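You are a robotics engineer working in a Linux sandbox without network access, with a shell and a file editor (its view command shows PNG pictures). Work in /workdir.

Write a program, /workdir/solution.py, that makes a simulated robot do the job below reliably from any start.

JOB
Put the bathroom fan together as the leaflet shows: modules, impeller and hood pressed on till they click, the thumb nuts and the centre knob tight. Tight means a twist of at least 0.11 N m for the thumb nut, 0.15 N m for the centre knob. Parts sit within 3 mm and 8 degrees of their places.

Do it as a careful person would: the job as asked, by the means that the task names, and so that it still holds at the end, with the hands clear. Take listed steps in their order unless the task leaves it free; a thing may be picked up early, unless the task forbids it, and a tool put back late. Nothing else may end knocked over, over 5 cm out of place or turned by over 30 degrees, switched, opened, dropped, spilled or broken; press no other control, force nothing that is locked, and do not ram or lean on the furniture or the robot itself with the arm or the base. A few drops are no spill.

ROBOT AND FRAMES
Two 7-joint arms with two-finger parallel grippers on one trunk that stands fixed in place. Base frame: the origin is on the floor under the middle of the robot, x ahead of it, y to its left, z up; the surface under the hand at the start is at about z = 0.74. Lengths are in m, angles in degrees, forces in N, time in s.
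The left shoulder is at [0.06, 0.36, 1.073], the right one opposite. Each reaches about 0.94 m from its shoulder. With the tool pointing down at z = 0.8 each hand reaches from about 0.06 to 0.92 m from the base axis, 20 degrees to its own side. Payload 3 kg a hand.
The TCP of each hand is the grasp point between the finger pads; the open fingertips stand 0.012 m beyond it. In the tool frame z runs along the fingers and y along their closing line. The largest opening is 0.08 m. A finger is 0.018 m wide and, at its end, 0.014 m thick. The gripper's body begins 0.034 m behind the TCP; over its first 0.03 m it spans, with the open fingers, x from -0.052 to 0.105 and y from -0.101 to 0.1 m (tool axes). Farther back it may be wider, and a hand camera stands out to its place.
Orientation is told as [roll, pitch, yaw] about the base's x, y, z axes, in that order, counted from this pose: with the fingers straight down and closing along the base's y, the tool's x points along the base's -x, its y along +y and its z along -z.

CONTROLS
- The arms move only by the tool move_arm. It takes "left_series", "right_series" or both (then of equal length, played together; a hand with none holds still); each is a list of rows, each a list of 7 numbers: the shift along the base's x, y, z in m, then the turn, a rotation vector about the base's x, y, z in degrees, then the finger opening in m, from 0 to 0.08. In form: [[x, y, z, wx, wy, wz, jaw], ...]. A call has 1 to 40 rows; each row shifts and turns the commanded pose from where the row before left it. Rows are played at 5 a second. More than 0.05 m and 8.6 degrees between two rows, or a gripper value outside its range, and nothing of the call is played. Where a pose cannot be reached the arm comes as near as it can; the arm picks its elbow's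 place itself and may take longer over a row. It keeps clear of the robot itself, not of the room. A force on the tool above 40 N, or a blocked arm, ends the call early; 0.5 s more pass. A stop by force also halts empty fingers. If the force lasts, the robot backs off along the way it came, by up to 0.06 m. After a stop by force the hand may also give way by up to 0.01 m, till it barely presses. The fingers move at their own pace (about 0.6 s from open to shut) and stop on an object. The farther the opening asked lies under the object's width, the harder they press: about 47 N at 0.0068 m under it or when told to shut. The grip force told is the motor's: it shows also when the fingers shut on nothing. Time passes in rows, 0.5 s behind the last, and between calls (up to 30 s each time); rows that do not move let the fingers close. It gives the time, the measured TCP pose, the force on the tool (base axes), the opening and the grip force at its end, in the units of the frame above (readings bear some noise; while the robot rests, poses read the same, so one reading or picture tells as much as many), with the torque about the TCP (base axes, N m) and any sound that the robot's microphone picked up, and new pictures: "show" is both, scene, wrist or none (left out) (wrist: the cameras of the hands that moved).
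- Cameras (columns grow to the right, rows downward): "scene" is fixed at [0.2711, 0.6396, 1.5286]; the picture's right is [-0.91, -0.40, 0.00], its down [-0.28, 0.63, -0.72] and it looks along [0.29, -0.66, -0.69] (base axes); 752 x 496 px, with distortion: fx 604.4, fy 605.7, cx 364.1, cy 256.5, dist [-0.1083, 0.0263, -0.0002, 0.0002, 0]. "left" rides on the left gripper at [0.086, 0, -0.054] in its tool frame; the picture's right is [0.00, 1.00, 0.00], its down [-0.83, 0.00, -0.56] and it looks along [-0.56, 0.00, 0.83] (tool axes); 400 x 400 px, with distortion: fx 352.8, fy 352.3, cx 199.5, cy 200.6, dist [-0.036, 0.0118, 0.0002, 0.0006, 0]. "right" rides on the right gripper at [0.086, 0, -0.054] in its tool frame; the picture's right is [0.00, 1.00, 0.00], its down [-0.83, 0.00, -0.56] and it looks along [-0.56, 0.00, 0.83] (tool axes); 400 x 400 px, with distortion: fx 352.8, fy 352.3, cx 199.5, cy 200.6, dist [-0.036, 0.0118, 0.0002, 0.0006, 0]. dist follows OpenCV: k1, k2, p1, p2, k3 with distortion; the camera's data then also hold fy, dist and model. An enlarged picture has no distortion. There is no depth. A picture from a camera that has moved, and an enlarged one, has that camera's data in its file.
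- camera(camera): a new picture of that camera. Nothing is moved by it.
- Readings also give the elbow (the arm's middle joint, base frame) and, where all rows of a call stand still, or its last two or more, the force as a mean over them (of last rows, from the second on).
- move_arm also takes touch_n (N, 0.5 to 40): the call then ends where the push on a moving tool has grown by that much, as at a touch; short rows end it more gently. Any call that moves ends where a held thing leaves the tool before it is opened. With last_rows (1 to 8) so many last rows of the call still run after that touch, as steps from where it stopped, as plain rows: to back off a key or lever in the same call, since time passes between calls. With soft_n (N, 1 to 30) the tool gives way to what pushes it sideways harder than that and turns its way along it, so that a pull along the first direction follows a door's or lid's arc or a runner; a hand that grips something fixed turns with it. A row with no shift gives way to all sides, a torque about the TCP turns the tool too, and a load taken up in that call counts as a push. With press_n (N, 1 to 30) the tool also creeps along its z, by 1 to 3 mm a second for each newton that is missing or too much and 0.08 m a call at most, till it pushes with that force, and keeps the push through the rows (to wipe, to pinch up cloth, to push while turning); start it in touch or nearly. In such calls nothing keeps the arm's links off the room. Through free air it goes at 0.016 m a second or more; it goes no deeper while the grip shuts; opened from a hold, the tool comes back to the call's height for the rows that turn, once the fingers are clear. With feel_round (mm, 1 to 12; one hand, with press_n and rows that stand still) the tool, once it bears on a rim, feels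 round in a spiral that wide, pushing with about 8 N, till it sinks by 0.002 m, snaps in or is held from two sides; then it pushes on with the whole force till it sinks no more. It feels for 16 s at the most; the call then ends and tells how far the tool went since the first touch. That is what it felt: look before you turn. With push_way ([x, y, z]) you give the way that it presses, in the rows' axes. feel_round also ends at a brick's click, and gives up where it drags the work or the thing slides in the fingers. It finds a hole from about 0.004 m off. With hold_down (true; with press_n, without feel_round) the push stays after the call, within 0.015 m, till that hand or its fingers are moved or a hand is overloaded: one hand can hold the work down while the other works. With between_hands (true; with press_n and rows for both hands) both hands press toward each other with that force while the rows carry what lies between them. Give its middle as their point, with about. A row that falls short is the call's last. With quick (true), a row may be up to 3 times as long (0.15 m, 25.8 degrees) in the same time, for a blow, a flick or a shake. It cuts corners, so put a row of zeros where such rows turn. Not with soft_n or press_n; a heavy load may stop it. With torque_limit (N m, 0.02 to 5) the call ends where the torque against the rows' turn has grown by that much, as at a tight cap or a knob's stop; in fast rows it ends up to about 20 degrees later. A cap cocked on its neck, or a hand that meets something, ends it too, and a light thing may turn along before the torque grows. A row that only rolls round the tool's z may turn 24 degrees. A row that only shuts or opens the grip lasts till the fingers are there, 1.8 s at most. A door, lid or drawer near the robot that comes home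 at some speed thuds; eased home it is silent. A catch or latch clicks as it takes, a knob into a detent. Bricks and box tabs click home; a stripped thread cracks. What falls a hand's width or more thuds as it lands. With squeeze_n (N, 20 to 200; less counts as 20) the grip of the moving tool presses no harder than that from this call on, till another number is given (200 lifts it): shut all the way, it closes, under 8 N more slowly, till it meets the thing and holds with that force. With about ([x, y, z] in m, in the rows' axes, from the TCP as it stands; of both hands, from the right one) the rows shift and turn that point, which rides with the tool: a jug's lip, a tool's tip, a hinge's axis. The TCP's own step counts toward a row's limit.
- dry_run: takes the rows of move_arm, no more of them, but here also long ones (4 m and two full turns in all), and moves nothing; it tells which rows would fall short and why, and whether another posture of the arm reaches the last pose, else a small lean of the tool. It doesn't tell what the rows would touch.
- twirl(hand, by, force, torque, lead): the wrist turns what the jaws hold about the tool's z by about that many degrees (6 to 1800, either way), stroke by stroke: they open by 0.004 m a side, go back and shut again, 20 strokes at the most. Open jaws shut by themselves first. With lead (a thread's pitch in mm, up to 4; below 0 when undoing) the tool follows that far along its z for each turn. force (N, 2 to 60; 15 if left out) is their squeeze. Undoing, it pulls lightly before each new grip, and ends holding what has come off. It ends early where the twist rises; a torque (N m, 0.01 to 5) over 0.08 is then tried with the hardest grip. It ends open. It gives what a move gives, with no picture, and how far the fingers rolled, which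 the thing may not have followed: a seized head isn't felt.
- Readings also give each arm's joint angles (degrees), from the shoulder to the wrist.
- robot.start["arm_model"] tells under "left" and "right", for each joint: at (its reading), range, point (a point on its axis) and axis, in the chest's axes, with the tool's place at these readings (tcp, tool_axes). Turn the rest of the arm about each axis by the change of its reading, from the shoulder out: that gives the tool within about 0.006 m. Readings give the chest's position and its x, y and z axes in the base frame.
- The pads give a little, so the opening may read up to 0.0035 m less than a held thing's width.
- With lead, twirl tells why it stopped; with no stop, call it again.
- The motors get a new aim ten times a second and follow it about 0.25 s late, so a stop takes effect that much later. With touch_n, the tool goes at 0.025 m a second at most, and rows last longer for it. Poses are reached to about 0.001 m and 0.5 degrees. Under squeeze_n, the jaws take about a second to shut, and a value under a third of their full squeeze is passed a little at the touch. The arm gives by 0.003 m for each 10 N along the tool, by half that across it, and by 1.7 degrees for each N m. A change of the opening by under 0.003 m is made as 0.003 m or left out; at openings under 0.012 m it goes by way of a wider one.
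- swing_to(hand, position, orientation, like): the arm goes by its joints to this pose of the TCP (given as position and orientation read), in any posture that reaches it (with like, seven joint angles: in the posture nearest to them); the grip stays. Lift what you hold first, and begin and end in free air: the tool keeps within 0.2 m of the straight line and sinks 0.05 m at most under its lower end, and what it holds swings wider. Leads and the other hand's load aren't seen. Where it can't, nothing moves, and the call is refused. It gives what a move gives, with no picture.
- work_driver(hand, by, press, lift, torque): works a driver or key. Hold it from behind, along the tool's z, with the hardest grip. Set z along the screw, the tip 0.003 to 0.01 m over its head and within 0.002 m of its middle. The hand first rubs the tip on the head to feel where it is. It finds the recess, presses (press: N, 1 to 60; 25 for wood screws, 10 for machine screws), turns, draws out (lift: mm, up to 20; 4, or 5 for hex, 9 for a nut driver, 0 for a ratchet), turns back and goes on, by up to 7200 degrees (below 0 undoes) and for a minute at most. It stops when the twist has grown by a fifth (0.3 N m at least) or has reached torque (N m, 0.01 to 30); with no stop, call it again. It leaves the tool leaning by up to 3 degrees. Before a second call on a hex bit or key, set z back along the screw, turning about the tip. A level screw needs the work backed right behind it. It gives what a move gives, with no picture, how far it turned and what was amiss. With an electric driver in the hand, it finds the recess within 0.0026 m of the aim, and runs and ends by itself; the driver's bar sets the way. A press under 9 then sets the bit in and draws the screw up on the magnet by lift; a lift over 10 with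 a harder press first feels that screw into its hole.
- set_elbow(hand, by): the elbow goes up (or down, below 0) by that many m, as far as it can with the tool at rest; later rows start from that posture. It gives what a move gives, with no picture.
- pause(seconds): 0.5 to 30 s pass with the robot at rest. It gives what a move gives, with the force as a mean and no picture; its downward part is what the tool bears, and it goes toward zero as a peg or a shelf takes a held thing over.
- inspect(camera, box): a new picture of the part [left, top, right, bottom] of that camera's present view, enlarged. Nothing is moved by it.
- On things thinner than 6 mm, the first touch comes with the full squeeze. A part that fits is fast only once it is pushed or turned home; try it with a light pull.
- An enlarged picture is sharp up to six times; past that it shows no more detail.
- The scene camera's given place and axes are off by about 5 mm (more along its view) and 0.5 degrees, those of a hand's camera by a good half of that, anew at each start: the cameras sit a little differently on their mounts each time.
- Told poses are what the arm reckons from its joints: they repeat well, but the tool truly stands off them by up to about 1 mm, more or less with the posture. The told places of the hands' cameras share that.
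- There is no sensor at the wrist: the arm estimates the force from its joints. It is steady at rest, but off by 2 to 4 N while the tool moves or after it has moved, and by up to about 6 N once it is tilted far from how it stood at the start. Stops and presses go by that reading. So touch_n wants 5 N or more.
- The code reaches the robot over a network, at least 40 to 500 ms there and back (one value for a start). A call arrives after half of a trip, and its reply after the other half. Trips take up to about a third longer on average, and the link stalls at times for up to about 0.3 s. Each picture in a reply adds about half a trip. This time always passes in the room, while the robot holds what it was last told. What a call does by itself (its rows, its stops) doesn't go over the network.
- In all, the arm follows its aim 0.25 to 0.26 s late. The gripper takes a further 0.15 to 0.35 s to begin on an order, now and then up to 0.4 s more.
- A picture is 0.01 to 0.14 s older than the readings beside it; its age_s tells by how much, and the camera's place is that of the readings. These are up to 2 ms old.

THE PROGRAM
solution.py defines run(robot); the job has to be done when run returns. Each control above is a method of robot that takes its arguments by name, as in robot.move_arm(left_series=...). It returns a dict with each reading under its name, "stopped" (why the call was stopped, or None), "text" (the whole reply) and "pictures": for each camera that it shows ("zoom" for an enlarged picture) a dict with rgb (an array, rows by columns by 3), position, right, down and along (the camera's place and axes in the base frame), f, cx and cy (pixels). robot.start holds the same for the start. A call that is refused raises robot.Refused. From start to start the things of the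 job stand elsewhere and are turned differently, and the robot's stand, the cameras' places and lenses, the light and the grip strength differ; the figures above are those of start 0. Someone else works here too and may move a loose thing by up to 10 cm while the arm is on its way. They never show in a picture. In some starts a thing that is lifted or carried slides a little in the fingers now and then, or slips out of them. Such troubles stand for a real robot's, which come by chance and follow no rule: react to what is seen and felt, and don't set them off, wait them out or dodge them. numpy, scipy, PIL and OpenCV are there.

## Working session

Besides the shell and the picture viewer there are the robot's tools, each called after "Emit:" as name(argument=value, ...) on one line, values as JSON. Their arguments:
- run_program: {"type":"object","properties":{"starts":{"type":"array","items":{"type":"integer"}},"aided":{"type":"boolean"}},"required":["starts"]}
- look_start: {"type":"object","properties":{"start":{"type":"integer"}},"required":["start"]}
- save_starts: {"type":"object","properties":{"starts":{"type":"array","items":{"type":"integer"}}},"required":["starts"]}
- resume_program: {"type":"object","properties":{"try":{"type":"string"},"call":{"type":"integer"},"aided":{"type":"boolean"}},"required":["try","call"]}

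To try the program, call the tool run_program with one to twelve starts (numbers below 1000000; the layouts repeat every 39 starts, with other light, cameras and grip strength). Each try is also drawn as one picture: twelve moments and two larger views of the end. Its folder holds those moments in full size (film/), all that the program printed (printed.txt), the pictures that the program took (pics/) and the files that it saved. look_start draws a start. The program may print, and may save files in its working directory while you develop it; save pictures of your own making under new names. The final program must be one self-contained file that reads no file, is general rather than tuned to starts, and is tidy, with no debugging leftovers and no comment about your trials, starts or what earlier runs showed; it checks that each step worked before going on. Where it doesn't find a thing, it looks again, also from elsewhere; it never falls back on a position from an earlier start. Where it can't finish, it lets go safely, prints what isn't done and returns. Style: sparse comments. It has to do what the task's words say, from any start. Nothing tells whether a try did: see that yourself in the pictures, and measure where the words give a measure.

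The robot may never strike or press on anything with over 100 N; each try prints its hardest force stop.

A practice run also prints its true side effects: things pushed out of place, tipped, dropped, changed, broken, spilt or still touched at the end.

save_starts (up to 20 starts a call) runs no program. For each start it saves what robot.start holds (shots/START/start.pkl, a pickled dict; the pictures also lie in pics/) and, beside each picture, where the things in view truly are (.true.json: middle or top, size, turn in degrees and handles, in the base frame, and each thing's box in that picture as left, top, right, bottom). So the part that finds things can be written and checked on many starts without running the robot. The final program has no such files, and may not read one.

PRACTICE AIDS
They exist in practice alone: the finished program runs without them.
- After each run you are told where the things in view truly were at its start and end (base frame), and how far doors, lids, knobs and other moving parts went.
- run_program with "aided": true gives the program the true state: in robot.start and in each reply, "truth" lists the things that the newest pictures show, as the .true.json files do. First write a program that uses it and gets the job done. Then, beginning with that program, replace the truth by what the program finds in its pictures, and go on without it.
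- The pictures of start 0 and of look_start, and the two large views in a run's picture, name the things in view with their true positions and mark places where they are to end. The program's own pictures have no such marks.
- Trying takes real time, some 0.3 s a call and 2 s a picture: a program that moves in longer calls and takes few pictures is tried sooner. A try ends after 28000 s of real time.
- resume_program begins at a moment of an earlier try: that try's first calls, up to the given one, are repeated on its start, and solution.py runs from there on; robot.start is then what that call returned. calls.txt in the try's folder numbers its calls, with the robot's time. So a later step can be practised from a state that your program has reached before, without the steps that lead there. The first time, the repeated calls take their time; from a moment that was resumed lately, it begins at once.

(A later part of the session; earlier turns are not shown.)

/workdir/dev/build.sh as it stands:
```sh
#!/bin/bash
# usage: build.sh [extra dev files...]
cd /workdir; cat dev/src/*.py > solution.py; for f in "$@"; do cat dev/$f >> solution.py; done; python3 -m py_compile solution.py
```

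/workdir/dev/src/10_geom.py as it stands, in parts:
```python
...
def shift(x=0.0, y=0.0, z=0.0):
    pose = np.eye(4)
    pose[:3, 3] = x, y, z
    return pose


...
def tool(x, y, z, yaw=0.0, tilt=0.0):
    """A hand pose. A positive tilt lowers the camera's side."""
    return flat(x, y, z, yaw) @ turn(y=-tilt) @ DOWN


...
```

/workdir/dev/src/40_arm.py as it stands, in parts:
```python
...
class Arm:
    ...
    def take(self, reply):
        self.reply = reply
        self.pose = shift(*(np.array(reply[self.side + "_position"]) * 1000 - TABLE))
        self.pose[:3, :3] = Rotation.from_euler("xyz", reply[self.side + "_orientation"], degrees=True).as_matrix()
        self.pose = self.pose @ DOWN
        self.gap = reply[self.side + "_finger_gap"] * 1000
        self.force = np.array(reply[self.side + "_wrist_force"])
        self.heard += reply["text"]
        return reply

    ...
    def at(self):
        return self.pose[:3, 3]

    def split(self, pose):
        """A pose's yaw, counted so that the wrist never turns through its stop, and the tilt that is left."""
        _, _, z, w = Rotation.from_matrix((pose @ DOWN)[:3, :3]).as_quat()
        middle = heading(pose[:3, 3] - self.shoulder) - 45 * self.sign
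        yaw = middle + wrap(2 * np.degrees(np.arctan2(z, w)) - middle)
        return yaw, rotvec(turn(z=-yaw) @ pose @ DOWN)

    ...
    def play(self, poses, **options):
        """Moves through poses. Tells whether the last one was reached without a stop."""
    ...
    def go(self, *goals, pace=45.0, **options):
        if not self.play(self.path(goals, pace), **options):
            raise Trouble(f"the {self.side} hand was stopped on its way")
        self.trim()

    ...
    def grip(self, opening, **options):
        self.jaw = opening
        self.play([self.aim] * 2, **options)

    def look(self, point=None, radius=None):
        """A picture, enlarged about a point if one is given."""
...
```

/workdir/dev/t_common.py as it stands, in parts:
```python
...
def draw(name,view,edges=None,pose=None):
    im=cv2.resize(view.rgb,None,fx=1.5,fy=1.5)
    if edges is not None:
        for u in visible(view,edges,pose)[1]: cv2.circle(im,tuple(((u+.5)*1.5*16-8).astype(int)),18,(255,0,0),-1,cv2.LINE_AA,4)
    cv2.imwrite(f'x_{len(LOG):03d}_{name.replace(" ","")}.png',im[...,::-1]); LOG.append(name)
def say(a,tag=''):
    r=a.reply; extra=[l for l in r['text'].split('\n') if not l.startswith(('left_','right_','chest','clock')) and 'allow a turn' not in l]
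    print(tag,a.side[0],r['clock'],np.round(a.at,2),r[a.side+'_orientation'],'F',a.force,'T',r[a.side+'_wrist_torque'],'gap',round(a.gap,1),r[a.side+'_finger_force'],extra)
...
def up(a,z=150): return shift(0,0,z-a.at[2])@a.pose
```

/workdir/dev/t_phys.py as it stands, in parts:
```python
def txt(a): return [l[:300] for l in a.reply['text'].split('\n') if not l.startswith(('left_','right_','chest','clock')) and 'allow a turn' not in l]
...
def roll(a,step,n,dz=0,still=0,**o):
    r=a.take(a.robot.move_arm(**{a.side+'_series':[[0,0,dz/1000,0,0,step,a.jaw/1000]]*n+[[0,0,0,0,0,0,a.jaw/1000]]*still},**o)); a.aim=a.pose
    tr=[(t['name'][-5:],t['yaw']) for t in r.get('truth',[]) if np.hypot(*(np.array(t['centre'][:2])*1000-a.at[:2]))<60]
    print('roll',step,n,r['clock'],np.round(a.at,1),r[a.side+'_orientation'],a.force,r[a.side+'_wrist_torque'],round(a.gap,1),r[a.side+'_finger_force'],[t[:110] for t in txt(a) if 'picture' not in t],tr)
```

Emit:
resume_program(try="runs/012_start5", call=112)

```text
start 5: the program ran to its end; ended at 322 s after 47 calls; force stops 0; side effects: none; picture: runs/015_start5/film.png
truly, at the start (base frame, m): fan back plate middle [0.56, -0.05, 0.758], turned -90.0 degrees; rubber bush middle [0.381, -0.112, 0.745], turned -74.0 degrees; rubber bush middle [0.521, 0.088, 0.745], turned 162.0 degrees; rubber bush middle [0.426, 0.202, 0.745], turned -124.0 degrees; fan motor middle [0.571, 0.175, 0.769], turned 0.0 degrees; capacitor middle [0.378, 0.342, 0.757], turned -104.0 degrees; filter mat middle [0.587, -0.564, 0.748], turned 75.0 degrees; front disc middle [0.421, -0.252, 0.748], turned -172.0 degrees; thumb nut middle [0.365, -0.013, 0.746], turned 43.0 degrees; thumb nut middle [0.475, 0.216, 0.746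], turned -112.0 degrees; thumb nut middle [0.634, 0.37, 0.746], turned -122.0 degrees; impeller middle [0.548, 0.361, 0.753], turned -91.0 degrees; timer module middle [0.437, 0.137, 0.751], turned 107.0 degrees; humidity module middle [0.646, 0.27, 0.751], turned 11.0 degrees; fan hood middle [0.623, -0.287, 0.801], turned -80.0 degrees; centre knob middle [0.476, -0.457, 0.749], turned 53.0 degrees
truly, at the end (base frame, m): fan back plate middle [0.56, -0.039, 0.758], turned -101.0 degrees; rubber bush middle [0.614, -0.049, 0.755], turned -79.0 degrees; rubber bush middle [0.524, -0.081, 0.755], turned -122.0 degrees; fan motor middle [0.556, -0.025, 0.777], turned 19.0 degrees; capacitor middle [0.378, 0.342, 0.757], turned -104.0 degrees; filter mat middle [0.587, -0.564, 0.748], turned 75.0 degrees; front disc middle [0.421, -0.252, 0.748], turned -172.0 degrees; thumb nut middle [0.365, -0.013, 0.746], turned 43.0 degrees; thumb nut middle [0.614, -0.05, 0.769], turned 168.0 degrees; thumb nut middle [0.634, 0.37, 0.746], turned -122.0 degrees; impeller middle [0.548, 0.361, 0.753], turned -91.0 degrees; timer module middle [0.437, 0.137, 0.751], turned 107.0 degrees; humidity module middle [0.646, 0.27, 0.751], turned 11.0 degrees; fan hood middle [0.623, -0.287, 0.801], turned -80.0 degrees; centre knob middle [0.476, -0.457, 0.749], turned 53.0 degrees; fan leaflet middle [0.873, -0.025, 0.873], turned -87.0 degrees
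grip l 284.9 [611.6 -48.6  38.3] [-0.2, 0.0, 0.1] F [-0.5  0.2  1.2] T [0.13, -0.05, -0.08] gap 18.4 48.9 []
roll 0 4 286.3 [613.6 -49.5  35.4] [-0.4, -0.4, 0.0] [-3.4  3.1 20.9] [0.24, 0.06, -0.08] 17.8 48.7 [] []
roll 5 8 288.4 [613.7 -49.2  35. ] [-0.3, -0.2, 40.0] [-5.4  4.8 27.3] [0.14, 0.16, -0.04] 17.8 48.7 [] []
clock: 288.4
left_position: [0.6137, -0.0492, 0.775]
left_orientation: [-0.3, -0.2, 40.0]
left_wrist_force: [-5.4, 4.8, 27.3]
left_wrist_torque: [0.14, 0.16, -0.04]
left_finger_gap: 0.0178
left_finger_force: 48.7
left_joint angles: [43.6, 48.4, -8.1, 91.9, 9.3, 40.0, 71.1]
left_elbow: [0.2789, 0.168, 1.2218]
right_position: [0.4194, -0.4495, 1.0704]
right_orientation: [0.0, 0.0, 0.0]
right_wrist_force: [-2.1, -1.3, 1.0]
right_wrist_torque: [0.3, -0.03, -0.03]
right_finger_gap: 0.0799
right_finger_force: 0.1
right_joint angles: [-7.5, -31.6, -6.1, 149.6, -3.6, 61.9, -10.9]
right_elbow: [-0.0359, -0.3557, 1.3849]
left joints allow a turn about the tool's z of: [310.0, -70.0]
chest position: [-0.0007, 0.0, 1.073]
chest axes: [[1.0, 0.0, 0.0007], [0.0, 1.0, -0.0001], [-0.0007, 0.0001, 1.0]]
37.6 -0.04 26.7 set() [] 799
34.4 0.06 27.2 set() [] 795
31.4 -0.06 26.8 set() [] 799
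28.5 0.09 27.2 set() [] 796
25.6 -0.05 28.0 set() [] 795
22.3 -0.14 26.0 set() [] 794
19.7 0.18 26.4 set() [] 797
16.7 0.05 26.3 set() [] 796
13.6 0.11 25.6 set() [] 797
10.6 0.18 23.9 set() [] 798
7.4 0.05 24.7 set() [] 794
4.6 -0.04 25.2 set() [] 795
1.6 0.04 25.5 set() [] 797
-1.4 0.02 25.3 set() [] 798
-4.4 -0.06 25.3 set() [] 799
-7.5 0.11 24.1 set() [] 797
-10.6 -0.07 25.4 set() [] 796
-13.8 0.13 26.8 set() [] 798
-16.5 0.13 25.0 set() [] 796
-19.5 -0.02 25.0 set() [] 799
-22.6 0.2 25.5 set() [] 796
-25.6 0.0 25.0 set() [] 796
-28.6 0.0 24.9 set() [] 796
-31.4 0.0 26.8 set() [] 794
-34.3 0.08 26.1 set() [] 798
-37.5 0.18 26.0 set() [] 796
-40.4 -0.01 25.1 set() [] 801
-43.5 0.05 25.6 set() [] 801
-46.3 0.05 25.4 set() [] 794
-49.4 0.3 24.5 set() [] 794
-52.6 0.22 25.0 set() [] 796
-55.5 0.13 23.7 set() [] 797
-58.4 0.2 23.6 set() [] 798
-61.3 0.11 23.8 set() [] 797
-64.5 0.27 23.2 set() [] 798
-67.4 0.28 23.0 set() [] 794
-70.3 0.22 23.0 set() [] 793
-73.5 0.14 23.7 set() [] 795
-76.5 0.1 23.2 set() [] 795
-79.3 0.25 23.9 set() [] 799
```

```bash
cd /workdir; cat runs/015*/printed.txt | cut -c1-200
```

```text
grip l 284.9 [611.6 -48.6  38.3] [-0.2, 0.0, 0.1] F [-0.5  0.2  1.2] T [0.13, -0.05, -0.08] gap 18.4 48.9 []
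roll 0 4 286.3 [613.6 -49.5  35.4] [-0.4, -0.4, 0.0] [-3.4  3.1 20.9] [0.24, 0.06, -0.08] 17.8 48.7 [] []
roll 5 8 288.4 [613.7 -49.2  35. ] [-0.3, -0.2, 40.0] [-5.4  4.8 27.3] [0.14, 0.16, -0.04] 17.8 48.7 [] []
clock: 288.4
left_position: [0.6137, -0.0492, 0.775]
left_orientation: [-0.3, -0.2, 40.0]
left_wrist_force: [-5.4, 4.8, 27.3]
left_wrist_torque: [0.14, 0.16, -0.04]
left_finger_gap: 0.0178
left_finger_force: 48.7
left_joint angles: [43.6, 48.4, -8.1, 91.9, 9.3, 40.0, 71.1]
left_elbow: [0.2789, 0.168, 1.2218]
right_position: [0.4194, -0.4495, 1.0704]
right_orientation: [0.0, 0.0, 0.0]
right_wrist_force: [-2.1, -1.3, 1.0]
right_wrist_torque: [0.3, -0.03, -0.03]
right_finger_gap: 0.0799
right_finger_force: 0.1
right_joint angles: [-7.5, -31.6, -6.1, 149.6, -3.6, 61.9, -10.9]
right_elbow: [-0.0359, -0.3557, 1.3849]
left joints allow a turn about the tool's z of: [310.0, -70.0]
chest position: [-0.0007, 0.0, 1.073]
chest axes: [[1.0, 0.0, 0.0007], [0.0, 1.0, -0.0001], [-0.0007, 0.0001, 1.0]]
37.6 -0.04 26.7 set() [] 799
34.4 0.06 27.2 set() [] 795
31.4 -0.06 26.8 set() [] 799
28.5 0.09 27.2 set() [] 796
25.6 -0.05 28.0 set() [] 795
22.3 -0.14 26.0 set() [] 794
19.7 0.18 26.4 set() [] 797
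16.7 0.05 26.3 set() [] 796
13.6 0.11 25.6 set() [] 797
10.6 0.18 23.9 set() [] 798
7.4 0.05 24.7 set() [] 794
4.6 -0.04 25.2 set() [] 795
1.6 0.04 25.5 set() [] 797
-1.4 0.02 25.3 set() [] 798
-4.4 -0.06 25.3 set() [] 799
-7.5 0.11 24.1 set() [] 797
-10.6 -0.07 25.4 set() [] 796
-13.8 0.13 26.8 set() [] 798
-16.5 0.13 25.0 set() [] 796
-19.5 -0.02 25.0 set() [] 799
-22.6 0.2 25.5 set() [] 796
-25.6 0.0 25.0 set() [] 796
-28.6 0.0 24.9 set() [] 796
-31.4 0.0 26.8 set() [] 794
-34.3 0.08 26.1 set() [] 798
-37.5 0.18 26.0 set() [] 796
-40.4 -0.01 25.1 set() [] 801
-43.5 0.05 25.6 set() [] 801
-46.3 0.05 25.4 set() [] 794
-49.4 0.3 24.5 set() [] 794
-52.6 0.22 25.0 set() [] 796
-55.5 0.13 23.7 set() [] 797
-58.4 0.2 23.6 set() [] 798
-61.3 0.11 23.8 set() [] 797
-64.5 0.27 23.2 set() [] 798
-67.4 0.28 23.0 set() [] 794
-70.3 0.22 23.0 set() [] 793
-73.5 0.14 23.7 set() [] 795
-76.5 0.1 23.2 set() [] 795
-79.3 0.25 23.9 set() [] 799
```

```bash
cd /workdir; cat > dev/t3.py <<'E'
def run(robot):
    L=Arm(robot,'left'); L.jaw=29
    L.go(up(L,60),tool(611.3,-49.5,60,10)); c=np.array([611.3,-49.5])
    for k in range(8):
        L.jaw=27; L.go(tool(*c,40,10),pace=20)
        L.grip(0,squeeze_n=200)
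        roll(L,0,2,press_n=12)
        T=[]
        for i in range(8):
            r=L.take(robot.move_arm(left_series=[[0,0,0,0,0,-4,0]])); T.append(r['left_wrist_torque'][2])
            if txt(L): print(txt(L))
        print(T,np.mean(T).round(3)); roll(L,0,1,show='wrist'); c=L.at[:2]
        L.grip(27); T=[]
        for i in range(4):
            r=L.take(robot.move_arm(left_series=[[0,0,0,0,0,8,.027]])); T.append(r['left_wrist_torque'][2])
        print('free',T,np.mean(T).round(3)); L.aim=L.pose
    L.go(up(L,100))
E
dev/build.sh t_common.py t_phys.py t3.py
```

```text
(no output)
```

Emit:
resume_program(try="runs/012_start5", call=112, aided=true)

```text
start 5: the program ran to its end; ended at 402 s after 139 calls; force stops 0; side effects: none; picture: runs/016_start5/film.png
truly, at the start (base frame, m): fan back plate middle [0.56, -0.05, 0.758], turned -90.0 degrees; rubber bush middle [0.381, -0.112, 0.745], turned -74.0 degrees; rubber bush middle [0.521, 0.088, 0.745], turned 162.0 degrees; rubber bush middle [0.426, 0.202, 0.745], turned -124.0 degrees; fan motor middle [0.571, 0.175, 0.769], turned 0.0 degrees; capacitor middle [0.378, 0.342, 0.757], turned -104.0 degrees; filter mat middle [0.587, -0.564, 0.748], turned 75.0 degrees; front disc middle [0.421, -0.252, 0.748], turned -172.0 degrees; thumb nut middle [0.365, -0.013, 0.746], turned 43.0 degrees; thumb nut middle [0.475, 0.216, 0.746], turned -112.0 degrees; thumb nut middle [0.634, 0.37, 0.746], turned -122.0 degrees; impeller middle [0.548, 0.361, 0.753], turned -91.0 degrees; timer module middle [0.437, 0.137, 0.751], turned 107.0 degrees; humidity module middle [0.646, 0.27, 0.751], turned 11.0 degrees; fan hood middle [0.623, -0.287, 0.801], turned -80.0 degrees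; centre knob middle [0.476, -0.457, 0.749], turned 53.0 degrees
truly, at the end (base frame, m): fan back plate middle [0.57, -0.039, 0.758], turned -108.0 degrees; rubber bush middle [0.622, -0.056, 0.755], turned -87.0 degrees; fan motor middle [0.568, -0.025, 0.777], turned 12.0 degrees; capacitor middle [0.378, 0.342, 0.757], turned -104.0 degrees; filter mat middle [0.587, -0.564, 0.748], turned 75.0 degrees; front disc middle [0.421, -0.252, 0.748], turned -172.0 degrees; thumb nut middle [0.365, -0.013, 0.746], turned 43.0 degrees; thumb nut middle [0.623, -0.057, 0.769], turned -155.0 degrees; thumb nut middle [0.634, 0.37, 0.746], turned -122.0 degrees; impeller middle [0.548, 0.361, 0.753], turned -91.0 degrees; timer module middle [0.437, 0.137, 0.751], turned 107.0 degrees; humidity module middle [0.646, 0.27, 0.751], turned 11.0 degrees; fan hood middle [0.623, -0.287, 0.801], turned -80.0 degrees; centre knob middle [0.476, -0.457, 0.749], turned 53.0 degrees; fan leaflet middle [0.873, -0.025, 0.873], turned -87.0 degrees
-0.04] -0.042
roll 0 2 315.6 [614.2 -51.2  39.1] [0.1, 0.0, 9.9] [-4.2  2.9 12.2] [0.16, 0.09, -0.07] 18.5 48.7 [] [('plate', -102.0), (' bush', -80.0), ('b nut', -135.0)]
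[0.09, 0.11, 0.18, 0.05, 0.18, -0.1, -0.07, -0.14] 0.037
roll 0 1 322.7 [615.6 -51.4  36.8] [0.1, -0.1, -22.2] [-0.6  0.4  7.9] [0.19, -0.16, -0.12] 17.8 49.0 [] [('plate', -102.0), (' bush', -81.0), ('b nut', -138.0)]
free [0.01, 0.03, -0.01, 0.0] 0.008
roll 0 2 330.3 [616.7 -51.9  40.2] [-0.1, -0.5, 10.1] [-1.6  3.5 13.9] [-0.04, -0.04, -0.1] 18.4 49.0 [] [('plate', -102.0), (' bush', -81.0), ('b nut', -138.0)]
[0.19, -0.03, 0.18, 0.14, -0.06, -0.01, 0.01, -0.3] 0.015
roll 0 1 337.1 [616.9 -52.1  37.9] [-0.1, -0.6, -22.5] [ 0.3 -0.6  8.7] [0.29, -0.13, -0.26] 17.8 49.8 [] [('plate', -102.0), (' bush', -81.0), ('b nut', -139.0)]
free [0.13, 0.13, -0.04, -0.08] 0.035
roll 0 2 345.4 [617.6 -52.1  39.9] [-0.1, -0.1, 10.1] [-4.5  3.1 12.4] [0.21, -0.14, -0.01] 18.4 48.9 [] [('plate', -102.0), (' bush', -81.0), ('b nut', -139.0)]
[0.33, 0.2, 0.2, 0.22, 0.17, 0.02, -0.06, -0.1] 0.123
roll 0 1 352.3 [618.5 -52.5  37.7] [-0.1, -0.2, -22.2] [-1.3  1.2  8.8] [0.04, -0.05, -0.1] 18.2 48.6 [] [('plate', -103.0), (' bush', -82.0), ('b nut', -142.0)]
free [-0.05, 0.01, -0.06, -0.05] -0.038
roll 0 2 359.8 [619.7 -53.3  40. ] [-0.5, -0.1, 10.2] [-2.2  2.8 14. ] [0.17, -0.09, 0.09] 17.8 49.1 [] [('plate', -104.0), (' bush', -82.0), ('b nut', -143.0)]
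[0.41, 0.14, 0.21, 0.35, 0.27, 0.14, 0.09, 0.03] 0.205
roll 0 1 366.9 [619.2 -53.8  37.9] [0.0, -0.3, -22.0] [-0.7 -0.5  9.6] [0.14, 0.04, 0.01] 18.7 49.3 [] [('plate', -104.0), (' bush', -82.0), ('b nut', -148.0)]
free [-0.1, -0.07, -0.09, -0.07] -0.082
roll 0 2 375.1 [619.  -54.7  40.3] [0.0, 0.0, 9.8] [-3.7  3.7 14.9] [0.19, 0.1, -0.19] 17.6 49.1 [] [('plate', -104.0), (' bush', -82.0), ('b nut', -148.0)]
[0.18, 0.3, 0.35, 0.39, 0.25, 0.12, 0.0, 0.24] 0.229
roll 0 1 381.9 [620.5 -55.4  37.9] [0.0, -0.3, -22.0] [0.1 0.3 9.2] [0.1, -0.13, 0.23] 18.7 49.1 [] [('plate', -105.0), (' bush', -84.0), ('b nut', -151.0)]
free [-0.09, -0.15, 0.07, -0.15] -0.08
roll 0 2 389.5 [621.3 -56.4  39.9] [-0.3, -0.3, 9.5] [-3.8  2.4 13. ] [0.21, 0.06, -0.12] 17.8 49.3 [] [('plate', -105.0), (' bush', -83.0), ('b nut', -151.0)]
[0.03, 0.34, 0.16, 0.61, 0.24, 0.23, 0.27, 0.22] 0.262
roll 0 1 396.5 [621.8 -56.6  37.6] [0.0, -0.4, -21.8] [ 0.4 -0.7  6.5] [0.12, 0.03, 0.17] 18.9 48.9 [] [('plate', -108.0), (' bush', -87.0), ('b nut', -155.0)]
free [0.1, -0.07, -0.13, 0.29] 0.047
```

```bash
cd /workdir; cat runs/016*/printed.txt | cut -c1-200 | head -20
```

```text
roll 0 2 286.9 [612.3 -49.1  40.1] [-0.2, -0.1, 9.9] [-4.5  4.  12.1] [0.14, -0.04, -0.16] 18.9 48.7 [] [('plate', -101.0), (' bush', -79.0), ('b nut', -123.0)]
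[0.03, 0.02, -0.03, -0.17, -0.01, 0.22, 0.05, 0.17] 0.035
roll 0 1 293.8 [613.2 -49.5  38.3] [-0.2, -0.4, -21.4] [-1.8  2.8  9.9] [0.03, 0.01, 0.2] 17.6 49.0 [] [('plate', -101.0), (' bush', -80.0), ('b nut', -132.0)]
free [0.04, -0.04, -0.26, -0.19] -0.112
roll 0 2 301.2 [613.4 -49.9  39.1] [-0.1, -0.1, 10.1] [-2.9  1.1  8.8] [0.42, 0.26, 0.03] 18.7 48.8 [] [('plate', -101.0), (' bush', -80.0), ('b nut', -133.0)]
[0.18, -0.01, -0.07, -0.17, -0.02, -0.16, -0.14, 0.01] -0.048
roll 0 1 308.0 [614.1 -50.7  37.8] [-0.1, 0.0, -22.0] [-1.3  0.5  6.1] [0.06, -0.22, -0.07] 17.6 49.7 [] [('plate', -102.0), (' bush', -80.0), ('b nut', -135.0)]
free [0.04, -0.17, 0.0, -0.04] -0.042
roll 0 2 315.6 [614.2 -51.2  39.1] [0.1, 0.0, 9.9] [-4.2  2.9 12.2] [0.16, 0.09, -0.07] 18.5 48.7 [] [('plate', -102.0), (' bush', -80.0), ('b nut', -135.0)]
[0.09, 0.11, 0.18, 0.05, 0.18, -0.1, -0.07, -0.14] 0.037
roll 0 1 322.7 [615.6 -51.4  36.8] [0.1, -0.1, -22.2] [-0.6  0.4  7.9] [0.19, -0.16, -0.12] 17.8 49.0 [] [('plate', -102.0), (' bush', -81.0), ('b nut', -138.0)]
free [0.01, 0.03, -0.01, 0.0] 0.008
roll 0 2 330.3 [616.7 -51.9  40.2] [-0.1, -0.5, 10.1] [-1.6  3.5 13.9] [-0.04, -0.04, -0.1] 18.4 49.0 [] [('plate', -102.0), (' bush', -81.0), ('b nut', -138.0)]
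[0.19, -0.03, 0.18, 0.14, -0.06, -0.01, 0.01, -0.3] 0.015
roll 0 1 337.1 [616.9 -52.1  37.9] [-0.1, -0.6, -22.5] [ 0.3 -0.6  8.7] [0.29, -0.13, -0.26] 17.8 49.8 [] [('plate', -102.0), (' bush', -81.0), ('b nut', -139.0)]
free [0.13, 0.13, -0.04, -0.08] 0.035
roll 0 2 345.4 [617.6 -52.1  39.9] [-0.1, -0.1, 10.1] [-4.5  3.1 12.4] [0.21, -0.14, -0.01] 18.4 48.9 [] [('plate', -102.0), (' bush', -81.0), ('b nut', -139.0)]
[0.33, 0.2, 0.2, 0.22, 0.17, 0.02, -0.06, -0.1] 0.123
roll 0 1 352.3 [618.5 -52.5  37.7] [-0.1, -0.2, -22.2] [-1.3  1.2  8.8] [0.04, -0.05, -0.1] 18.2 48.6 [] [('plate', -103.0), (' bush', -82.0), ('b nut', -142.0)]
free [-0.05, 0.01, -0.06, -0.05] -0.038
```

```bash
cd /workdir; cat > dev/t3.py <<'E'
def run(robot):
    L=Arm(robot,'left'); L.jaw=29; R=Arm(robot,'right')
    L.go(up(L,60),tool(611.3,-49.5,60,40)); c=np.array([611.3,-49.5])
    R.jaw=22; R.go(tool(440,-130,200,-11,30),tool(470,-106,70,-11,30)); R.go(tool(482.4,-108.6,23,-11,30),pace=15,touch_n=10); R.grip(0); say(R,'hold')
    L.jaw=27; L.go(tool(*c,38.5,40),pace=20)
    L.grip(0,squeeze_n=200); roll(L,5,10,show='wrist')
    for k in range(12):
        T=[]
        for i in range(4):
            r=L.take(robot.move_arm(left_series=[[0,0,0,0,0,-4.5,0]])); T.append(r['left_wrist_torque'][2])
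            if txt(L): print(txt(L))
        print(T,np.mean(T).round(3),R.take(r)['right_wrist_force'],end=' '); roll(L,0,1,show='wrist')
    L.grip(27); L.go(up(L,100)); R.grip(22); R.go(up(R,100))
E
dev/build.sh t_common.py t_phys.py t3.py
```

```text
(no output)
```

Emit:
resume_program(try="runs/012_start5", call=112, aided=true)

```text
start 5: the program crashed; ended at 286 s after 4 calls; force stops 0; side effects: none; picture: runs/017_start5/film.png
truly, at the start (base frame, m): fan back plate middle [0.56, -0.05, 0.758], turned -90.0 degrees; rubber bush middle [0.381, -0.112, 0.745], turned -74.0 degrees; rubber bush middle [0.521, 0.088, 0.745], turned 162.0 degrees; rubber bush middle [0.426, 0.202, 0.745], turned -124.0 degrees; fan motor middle [0.571, 0.175, 0.769], turned 0.0 degrees; capacitor middle [0.378, 0.342, 0.757], turned -104.0 degrees; filter mat middle [0.587, -0.564, 0.748], turned 75.0 degrees; front disc middle [0.421, -0.252, 0.748], turned -172.0 degrees; thumb nut middle [0.365, -0.013, 0.746], turned 43.0 degrees; thumb nut middle [0.475, 0.216, 0.746], turned -112.0 degrees; thumb nut middle [0.634, 0.37, 0.746], turned -122.0 degrees; impeller middle [0.548, 0.361, 0.753], turned -91.0 degrees; timer module middle [0.437, 0.137, 0.751], turned 107.0 degrees; humidity module middle [0.646, 0.27, 0.751], turned 11.0 degrees; fan hood middle [0.623, -0.287, 0.801], turned -80.0 degrees; centre knob middle [0.476, -0.457, 0.749], turned 53.0 degrees
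truly, at the end (base frame, m): fan back plate middle [0.558, -0.038, 0.758], turned -101.0 degrees; rubber bush middle [0.611, -0.048, 0.755], turned -80.0 degrees; rubber bush middle [0.521, -0.079, 0.755], turned -122.0 degrees; fan motor middle [0.553, -0.024, 0.777], turned 19.0 degrees; capacitor middle [0.378, 0.342, 0.757], turned -104.0 degrees; filter mat middle [0.587, -0.564, 0.748], turned 75.0 degrees; front disc middle [0.421, -0.252, 0.748], turned -172.0 degrees; thumb nut middle [0.365, -0.013, 0.746], turned 43.0 degrees; thumb nut middle [0.612, -0.049, 0.769], turned -123.0 degrees; thumb nut middle [0.634, 0.37, 0.746], turned -122.0 degrees; impeller middle [0.548, 0.361, 0.753], turned -91.0 degrees; timer module middle [0.437, 0.137, 0.751], turned 107.0 degrees; humidity module middle [0.646, 0.27, 0.751], turned 11.0 degrees; fan hood middle [0.623, -0.287, 0.801], turned -80.0 degrees; centre knob middle [0.476, -0.457, 0.749], turned 53.0 degrees; fan leaflet middle [0.873, -0.025, 0.873], turned -87.0 degrees
Traceback (most recent call last):
  File "solution.py", line 514, in run
    R.jaw=22; R.go(tool(440,-130,200,-11,30),tool(470,-106,70,-11,30)); R.go(tool(482.4,-108.6,23,-11,30),pace=15,touch_n=10); R.grip(0); say(R,'hold')
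              ~~~~^^^^^^^^^^^^^^^^^^^^^^^^^^^^^^^^^^^^^^^^^^^^^^^^^^^^
  File "solution.py", line 438, in go
    raise Trouble(f"the {self.side} hand was stopped on its way")
<run_path>.Trouble: the right hand was stopped on its way
```

```bash
cd /workdir; cat runs/017*/printed.txt | cut -c1-250 | head -9
```

```text
Traceback (most recent call last):
  File "solution.py", line 514, in run
    R.jaw=22; R.go(tool(440,-130,200,-11,30),tool(470,-106,70,-11,30)); R.go(tool(482.4,-108.6,23,-11,30),pace=15,touch_n=10); R.grip(0); say(R,'hold')
              ~~~~^^^^^^^^^^^^^^^^^^^^^^^^^^^^^^^^^^^^^^^^^^^^^^^^^^^^
  File "solution.py", line 438, in go
```

```bash
cd /workdir; sed -i 's|raise Trouble(f"the {self.side} hand was stopped on its way")|raise Trouble(f"the {self.side} hand was stopped on its way: {self.note}")|' dev/src/40_arm.py
python3 - <<'E'
s=open('/workdir/dev/src/40_arm.py').read()
s=s.replace('''        self.heard += reply["text"]
''','''        self.note = " ".join(row for row in reply["text"].split("\\n")
                             if not row.startswith(("left_", "right_", "chest", "clock")) and "allow a turn" not in row)
        self.heard += self.note
''')
open('/workdir/dev/src/40_arm.py','w').write(s)
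E
dev/build.sh t_common.py t_phys.py t3.py; ls runs/017*/film
```

```text
00_278s.png
01_278s.png
02_278s.png
03_278s.png
04_278s.png
05_278s.png
06_286s.png
07_286s.png
08_286s.png
09_286s.png
10_286s.png
11_286s.png
```

Emit:
resume_program(try="runs/012_start5", call=112, aided=true)

```text
start 5: the program crashed; ended at 286 s after 4 calls; force stops 0; side effects: none; picture: runs/018_start5/film.png
truly, at the start (base frame, m): fan back plate middle [0.56, -0.05, 0.758], turned -90.0 degrees; rubber bush middle [0.381, -0.112, 0.745], turned -74.0 degrees; rubber bush middle [0.521, 0.088, 0.745], turned 162.0 degrees; rubber bush middle [0.426, 0.202, 0.745], turned -124.0 degrees; fan motor middle [0.571, 0.175, 0.769], turned 0.0 degrees; capacitor middle [0.378, 0.342, 0.757], turned -104.0 degrees; filter mat middle [0.587, -0.564, 0.748], turned 75.0 degrees; front disc middle [0.421, -0.252, 0.748], turned -172.0 degrees; thumb nut middle [0.365, -0.013, 0.746], turned 43.0 degrees; thumb nut middle [0.475, 0.216, 0.746], turned -112.0 degrees; thumb nut middle [0.634, 0.37, 0.746], turned -122.0 degrees; impeller middle [0.548, 0.361, 0.753], turned -91.0 degrees; timer module middle [0.437, 0.137, 0.751], turned 107.0 degrees; humidity module middle [0.646, 0.27, 0.751], turned 11.0 degrees; fan hood middle [0.623, -0.287, 0.801], turned -80.0 degrees; centre knob middle [0.476, -0.457, 0.749], turned 53.0 degrees
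truly, at the end (base frame, m): fan back plate middle [0.558, -0.038, 0.758], turned -101.0 degrees; rubber bush middle [0.611, -0.048, 0.755], turned -80.0 degrees; rubber bush middle [0.521, -0.079, 0.755], turned -122.0 degrees; fan motor middle [0.553, -0.024, 0.777], turned 19.0 degrees; capacitor middle [0.378, 0.342, 0.757], turned -104.0 degrees; filter mat middle [0.587, -0.564, 0.748], turned 75.0 degrees; front disc middle [0.421, -0.252, 0.748], turned -172.0 degrees; thumb nut middle [0.365, -0.013, 0.746], turned 43.0 degrees; thumb nut middle [0.612, -0.049, 0.769], turned -123.0 degrees; thumb nut middle [0.634, 0.37, 0.746], turned -122.0 degrees; impeller middle [0.548, 0.361, 0.753], turned -91.0 degrees; timer module middle [0.437, 0.137, 0.751], turned 107.0 degrees; humidity module middle [0.646, 0.27, 0.751], turned 11.0 degrees; fan hood middle [0.623, -0.287, 0.801], turned -80.0 degrees; centre knob middle [0.476, -0.457, 0.749], turned 53.0 degrees; fan leaflet middle [0.873, -0.025, 0.873], turned -87.0 degrees
Traceback (most recent call last):
  File "solution.py", line 516, in run
    R.jaw=22; R.go(tool(440,-130,200,-11,30),tool(470,-106,70,-11,30)); R.go(tool(482.4,-108.6,23,-11,30),pace=15,touch_n=10); R.grip(0); say(R,'hold')
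              ~~~~^^^^^^^^^^^^^^^^^^^^^^^^^^^^^^^^^^^^^^^^^^^^^^^^^^^^
  File "solution.py", line 440, in go
    raise Trouble(f"the {self.side} hand was stopped on its way: {self.note}")
<run_path>.Trouble: the right hand was stopped on its way: right hand out of reach, approached as far as the arm can: row 7 (row 7: the arm would meet the other arm; short by 0.028 m and 3.0 degrees)
```

View /workdir/runs/017_start5/film.png

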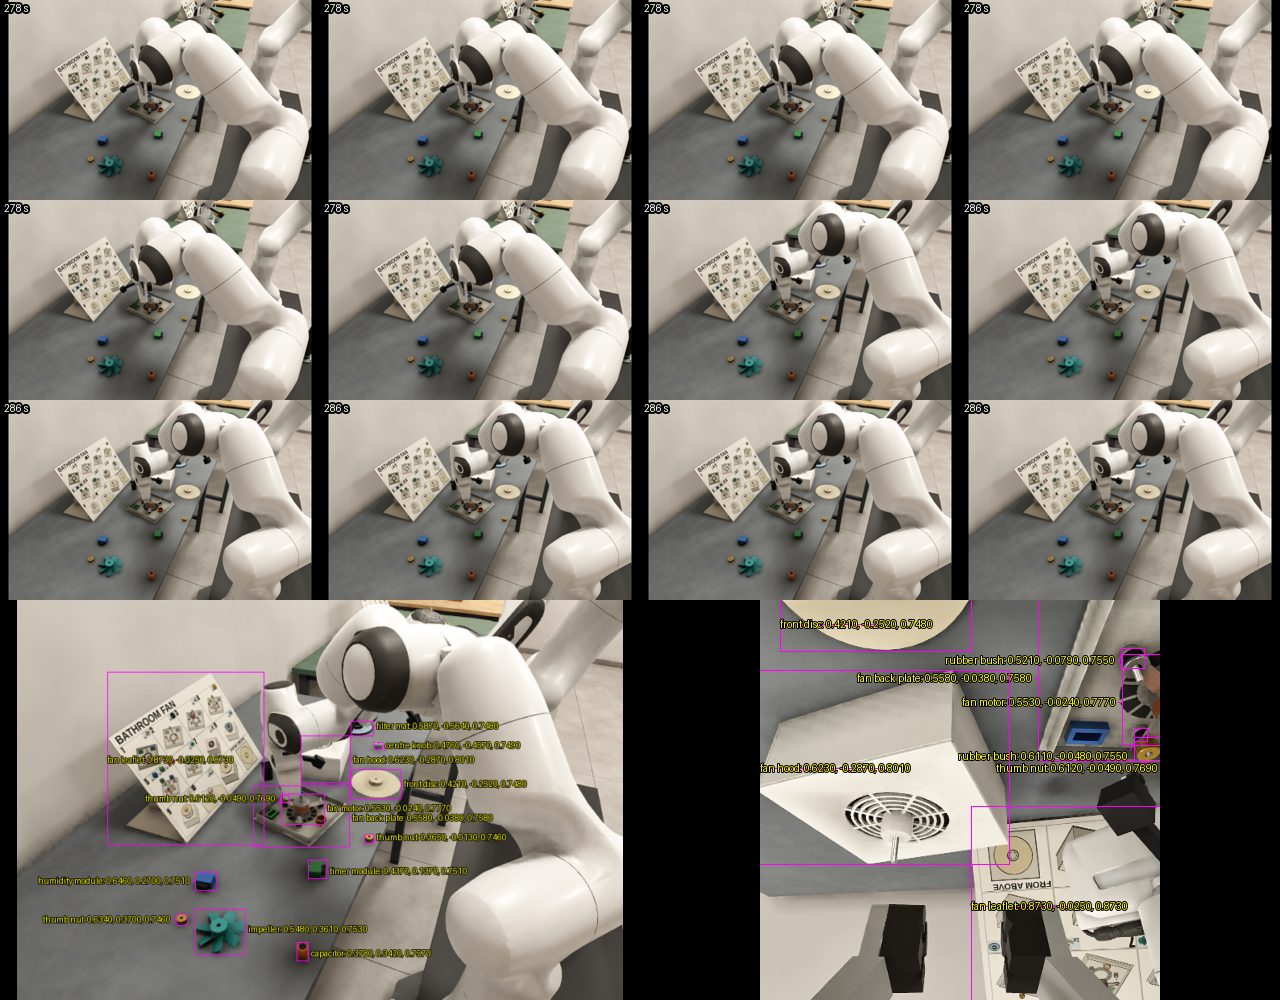

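```bash
cd /workdir; cat > dev/t3.py <<'E'
def run(robot):
    L=Arm(robot,'left'); L.jaw=29
    L.go(up(L,60),tool(611.3,-49.5,60,0)); c=np.array([611.3,-49.5])
    L.jaw=27; L.go(tool(*c,38.5,0),pace=20)
    L.grip(0,squeeze_n=200); roll(L,5,7,show='wrist')
    for k in range(11):
        T=[]; L.grip(24); L.go(tool(*L.at[:2],39.5,L.split(L.pose)[0])); L.grip(0); roll(L,0,2,press_n=20) if 0 else L.play([L.aim,shift(0,0,-4.5)@L.aim])
        for i in range(5):
            r=L.take(robot.move_arm(left_series=[[0,0,0,0,0,-2.5,0]])); T.append(r['left_wrist_torque'][2])
            if txt(L): print(txt(L))
        print(T,np.mean(T).round(3),end=' '); roll(L,0,1,show='wrist')
    L.grip(27); L.go(up(L,100))
E
dev/build.sh t_common.py t_phys.py t3.py
```

```text
(no output)
```

Emit:
resume_program(try="runs/012_start5", call=112, aided=true)

```text
start 5: the program ran to its end; ended at 396 s after 117 calls; force stops 0; side effects: none; picture: runs/019_start5/film.png
truly, at the start (base frame, m): fan back plate middle [0.56, -0.05, 0.758], turned -90.0 degrees; rubber bush middle [0.381, -0.112, 0.745], turned -74.0 degrees; rubber bush middle [0.521, 0.088, 0.745], turned 162.0 degrees; rubber bush middle [0.426, 0.202, 0.745], turned -124.0 degrees; fan motor middle [0.571, 0.175, 0.769], turned 0.0 degrees; capacitor middle [0.378, 0.342, 0.757], turned -104.0 degrees; filter mat middle [0.587, -0.564, 0.748], turned 75.0 degrees; front disc middle [0.421, -0.252, 0.748], turned -172.0 degrees; thumb nut middle [0.365, -0.013, 0.746], turned 43.0 degrees; thumb nut middle [0.475, 0.216, 0.746], turned -112.0 degrees; thumb nut middle [0.634, 0.37, 0.746], turned -122.0 degrees; impeller middle [0.548, 0.361, 0.753], turned -91.0 degrees; timer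 module middle [0.437, 0.137, 0.751], turned 107.0 degrees; humidity module middle [0.646, 0.27, 0.751], turned 11.0 degrees; fan hood middle [0.623, -0.287, 0.801], turned -80.0 degrees; centre knob middle [0.476, -0.457, 0.749], turned 53.0 degrees
truly, at the end (base frame, m): fan back plate middle [0.56, -0.036, 0.758], turned -112.0 degrees; rubber bush middle [0.61, -0.056, 0.755], turned -91.0 degrees; fan motor middle [0.558, -0.021, 0.777], turned 7.0 degrees; capacitor middle [0.378, 0.342, 0.757], turned -104.0 degrees; filter mat middle [0.587, -0.564, 0.748], turned 75.0 degrees; front disc middle [0.421, -0.252, 0.748], turned -172.0 degrees; thumb nut middle [0.365, -0.013, 0.746], turned 43.0 degrees; thumb nut middle [0.611, -0.057, 0.769], turned 152.0 degrees; thumb nut middle [0.634, 0.37, 0.746], turned -122.0 degrees; impeller middle [0.548, 0.361, 0.753], turned -91.0 degrees; timer module middle [0.437, 0.137, 0.751], turned 107.0 degrees; humidity module middle [0.646, 0.27, 0.751], turned 11.0 degrees; fan hood middle [0.623, -0.287, 0.801], turned -80.0 degrees; centre knob middle [0.476, -0.457, 0.749], turned 53.0 degrees; fan leaflet middle [0.873, -0.025, 0.873], turned -87.0 degrees
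roll 5 7 287.6 [611.4 -48.6  38.7] [-0.3, 0.0, 35.0] [ 0.1 -0.8 -0.1] [0.19, -0.03, 0.05] 18.4 49.0 [] [('plate', -101.0), (' bush', -79.0), ('b nut', -87.0)]
[-0.21, -0.12, 0.07, -0.13, -0.08] -0.094 roll 0 1 296.2 [611.7 -48.8  38.2] [0.0, -0.1, 22.6] [ 0.  -0.2  5.7] [0.27, -0.14, -0.11] 17.6 49.1 [] [('plate', -101.0), (' bush', -79.0), ('b nut', -90.0)]
[-0.19, -0.12, -0.14, -0.23, 0.0] -0.136 roll 0 1 305.0 [611.7 -49.1  35.8] [0.2, 0.0, 9.9] [-1.3  0.6  7.4] [0.22, 0.08, -0.06] 17.6 49.0 [] [('plate', -101.0), (' bush', -79.0), ('b nut', -102.0)]
[-0.05, -0.04, 0.08, 0.04, -0.08] -0.01 roll 0 1 314.4 [612.2 -48.7  35.3] [-0.1, -0.2, -2.4] [-1.5  2.   8.9] [0.06, -0.03, -0.08] 17.6 48.8 [] [('plate', -101.0), (' bush', -79.0), ('b nut', -114.0)]
[-0.06, 0.2, 0.16, 0.17, 0.0] 0.094 roll 0 1 323.8 [612.3 -49.3  35.2] [0.1, 0.0, -14.8] [-0.9  1.1  7.7] [-0.16, -0.04, 0.06] 17.8 49.3 [] [('plate', -101.0), (' bush', -79.0), ('b nut', -126.0)]
[0.02, -0.24, -0.05, 0.26, 0.26] 0.05 roll 0 1 337.3 [612.4 -48.8  34.3] [0.3, 0.2, -26.9] [-0.3  0.3  5.9] [0.36, -0.3, 0.25] 18.4 48.9 [] [('plate', -104.0), (' bush', -83.0), ('motor', 15.0), ('b nut', -137.0)]
[0.19, 0.24, 0.48, 0.34, 0.11] 0.272 roll 0 1 346.2 [613.2 -49.2  35.4] [0.0, -0.2, -39.3] [-0.2  0.5  7.9] [-0.01, -0.2, 0.03] 17.8 49.6 [] [('plate', -108.0), (' bush', -87.0), ('motor', 11.0), ('b nut', -149.0)]
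[0.0, 0.13, 0.05, 0.11, 0.06] 0.07 roll 0 1 355.4 [612.5 -48.3  35.1] [-0.2, 0.0, -52.1] [-0.4  2.7  8.2] [0.15, -0.06, -0.02] 17.6 48.9 [] [('plate', -109.0), (' bush', -88.0), ('motor', 11.0), ('b nut', -162.0)]
[0.07, -0.03, -0.08, 0.05, 0.07] 0.016 roll 0 1 365.6 [612.7 -48.2  35.1] [-0.1, 0.0, -64.2] [2.1 0.8 7.6] [0.21, 0.03, 0.01] 17.6 49.2 [] [('plate', -110.0), (' bush', -88.0), ('motor', 10.0), ('b nut', -174.0)]
[0.4, 0.12, 0.0, 0.01, 0.14] 0.134 roll 0 1 374.4 [612.7 -48.8  35.2] [-0.1, 0.0, -76.8] [3.1 1.  8.4] [-0.13, 0.44, 0.06] 17.8 48.7 [] [('plate', -111.0), (' bush', -89.0), ('motor', 9.0), ('b nut', 176.0)]
[0.19, 0.01, 0.13, 0.22, 0.16] 0.142 roll 0 1 383.8 [612.7 -48.7  35.3] [0.1, -0.1, -89.0] [ 3.5 -0.4  7.1] [0.11, 0.12, 0.09] 17.6 49.2 [] [('plate', -111.0), (' bush', -90.0), ('motor', 8.0), ('b nut', 164.0)]
[0.04, 0.06, 0.06, 0.0, 0.09] 0.05 roll 0 1 393.1 [612.3 -48.9  35.3] [0.0, 0.0, -101.9] [ 2.1 -0.5  9.6] [0.28, 0.1, 0.0] 17.6 49.5 [] [('plate', -112.0), (' bush', -91.0), ('b nut', 152.0)]
```

```bash
cd /workdir; cat runs/019*/printed.txt | cut -c1-250 | head -4
```

```text
roll 5 7 287.6 [611.4 -48.6  38.7] [-0.3, 0.0, 35.0] [ 0.1 -0.8 -0.1] [0.19, -0.03, 0.05] 18.4 49.0 [] [('plate', -101.0), (' bush', -79.0), ('b nut', -87.0)]
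[-0.21, -0.12, 0.07, -0.13, -0.08] -0.094 roll 0 1 296.2 [611.7 -48.8  38.2] [0.0, -0.1, 22.6] [ 0.  -0.2  5.7] [0.27, -0.14, -0.11] 17.6 49.1 [] [('plate', -101.0), (' bush', -79.0), ('b nut', -90.0)]
[-0.19, -0.12, -0.14, -0.23, 0.0] -0.136 roll 0 1 305.0 [611.7 -49.1  35.8] [0.2, 0.0, 9.9] [-1.3  0.6  7.4] [0.22, 0.08, -0.06] 17.6 49.0 [] [('plate', -101.0), (' bush', -79.0), ('b nut', -102.0)]
[-0.05, -0.04, 0.08, 0.04, -0.08] -0.01 roll 0 1 314.4 [612.2 -48.7  35.3] [-0.1, -0.2, -2.4] [-1.5  2.   8.9] [0.06, -0.03, -0.08] 17.6 48.8 [] [('plate', -101.0), (' bush', -79.0), ('b nut', -114.0)]
```

```bash
cd /workdir; cat > dev/t3.py <<'E'
def run(robot):
    L=Arm(robot,'left'); L.jaw=29
    L.go(up(L,60),tool(611.3,-49.5,60,0)); c=np.array([611.3,-49.5])
    L.jaw=27; L.go(tool(*c,39,0),pace=20)
    L.grip(0,squeeze_n=200); roll(L,5,5,show='wrist')
    def m(*rows,**o): return L.take(robot.move_arm(left_series=[[0,0,dz/1000,0,0,w,j/1000] for dz,w,j in rows],**o))
    for k in range(8):
        T=[]; m((0,0,24),(0,0,0)); z0=L.at[2]; m((-5,0,0)); z1=L.at[2],L.force[2]
        for i in range(6):
            r=m((0,-2.5,0),show='wrist' if i==5 else 'none'); T.append(r['left_wrist_torque'][2])
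            if 'pic' not in L.note and L.note: print(L.note)
        print(T,np.mean(T).round(3),np.round([z0,*z1,L.at[2],L.force[2],L.gap],1),r['left_orientation'][2],[(t['name'][-5:],t['yaw'],t['centre'][2]) for t in r.get('truth',[]) if np.hypot(*(np.array(t['centre'][:2])*1000-L.at[:2]))<60])
        if k in (0,4): draw('p',L.look(np.r_[L.at[:2],25],20))
        m((5,0,0))
    L.aim=L.pose; L.grip(27); L.go(up(L,100))
E
dev/build.sh t_common.py t_phys.py t3.py
```

```text
(no output)
```

Emit:
resume_program(try="runs/012_start5", call=112, aided=true)

```text
start 5: the program ran to its end; ended at 356 s after 81 calls; force stops 0; side effects: none; picture: runs/020_start5/film.png
truly, at the start (base frame, m): fan back plate middle [0.56, -0.05, 0.758], turned -90.0 degrees; rubber bush middle [0.381, -0.112, 0.745], turned -74.0 degrees; rubber bush middle [0.521, 0.088, 0.745], turned 162.0 degrees; rubber bush middle [0.426, 0.202, 0.745], turned -124.0 degrees; fan motor middle [0.571, 0.175, 0.769], turned 0.0 degrees; capacitor middle [0.378, 0.342, 0.757], turned -104.0 degrees; filter mat middle [0.587, -0.564, 0.748], turned 75.0 degrees; front disc middle [0.421, -0.252, 0.748], turned -172.0 degrees; thumb nut middle [0.365, -0.013, 0.746], turned 43.0 degrees; thumb nut middle [0.475, 0.216, 0.746], turned -112.0 degrees; thumb nut middle [0.634, 0.37, 0.746], turned -122.0 degrees; impeller middle [0.548, 0.361, 0.753], turned -91.0 degrees; timer module middle [0.437, 0.137, 0.751], turned 107.0 degrees; humidity module middle [0.646, 0.27, 0.751], turned 11.0 degrees; fan hood middle [0.623, -0.287, 0.801], turned -80.0 degrees; centre knob middle [0.476, -0.457, 0.749], turned 53.0 degrees
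truly, at the end (base frame, m): fan back plate middle [0.589, 0.001, 0.758], turned -156.0 degrees; rubber bush middle [0.611, -0.048, 0.755], turned -134.0 degrees; fan motor middle [0.598, 0.013, 0.777], turned -36.0 degrees; capacitor middle [0.378, 0.342, 0.757], turned -104.0 degrees; filter mat middle [0.587, -0.564, 0.748], turned 75.0 degrees; front disc middle [0.421, -0.252, 0.748], turned -172.0 degrees; thumb nut middle [0.365, -0.013, 0.746], turned 43.0 degrees; thumb nut middle [0.611, -0.049, 0.769], turned 156.0 degrees; thumb nut middle [0.634, 0.37, 0.746], turned -122.0 degrees; impeller middle [0.548, 0.361, 0.753], turned -91.0 degrees; timer module middle [0.437, 0.137, 0.751], turned 107.0 degrees; humidity module middle [0.646, 0.27, 0.751], turned 11.0 degrees; fan hood middle [0.623, -0.287, 0.801], turned -80.0 degrees; centre knob middle [0.476, -0.457, 0.749], turned 53.0 degrees; fan leaflet middle [0.873, -0.025, 0.873], turned -87.0 degrees
roll 5 5 287.2 [611.4 -48.5  38.7] [0.0, 0.0, 25.0] [-0.6  0.1 -1.3] [0.01, -0.08, 0.07] 18.4 49.0 [] [('plate', -101.0), (' bush', -79.0), ('b nut', -97.0)]
[-0.08, -0.08, -0.1, -0.03, 0.0, 0.01] -0.047 [38.6 38.5  8.4 38.2  8.1 17.6] 10.2 [('plate', -101.0, 0.758), (' bush', -79.0, 0.755), ('b nut', -103.0, 0.769)]
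[0.02, 0.06, -0.06, -0.07, 0.02, -0.03] -0.01 [38.1 38.   3.5 38.2  2.6 17.6] -4.8 [('plate', -101.0, 0.758), (' bush', -79.0, 0.755), ('b nut', -117.0, 0.769)]
[-0.06, -0.03, -0.02, 0.08, 0.11, 0.16] 0.04 [39.7 39.7 11.3 39.5  9.7 17.6] -19.2 [('plate', -101.0, 0.758), (' bush', -80.0, 0.755), ('b nut', -130.0, 0.769)]
[0.2, 0.28, 0.29, 0.35, 0.19, 0.13] 0.24 [38.2 38.2  9.6 38.2  5.5 17.8] -34.4 [('plate', -107.0, 0.758), (' bush', -85.0, 0.755), ('b nut', -144.0, 0.769)]
[-0.07, 0.19, 0.34, 0.25, 0.13, 0.12] 0.16 [38.  38.   3.1 38.2  3.  17.8] -49.7 [('plate', -122.0, 0.758), (' bush', -100.0, 0.755), ('b nut', -160.0, 0.769)]
[0.33, 0.16, 0.41, 0.61, 0.48, 0.39] 0.397 [41.4 41.4 11.8 41.2  8.2 17.6] -64.1 [('plate', -126.0, 0.758), (' bush', -104.0, 0.755), ('b nut', -172.0, 0.769)]
[0.23, 0.18, 0.01, 0.51, 0.31, 0.24] 0.247 [39.9 40.   8.7 39.8  8.8 17.8] -79.4 [('plate', -141.0, 0.758), (' bush', -119.0, 0.755), ('b nut', 172.0, 0.769)]
[0.12, 0.22, 0.21, 0.31, 0.07, 0.04] 0.162 [39.4 39.4 10.3 39.1  8.5 17.8] -94.3 [('plate', -155.0, 0.758), (' bush', -133.0, 0.755), ('b nut', 157.0, 0.769)]
```

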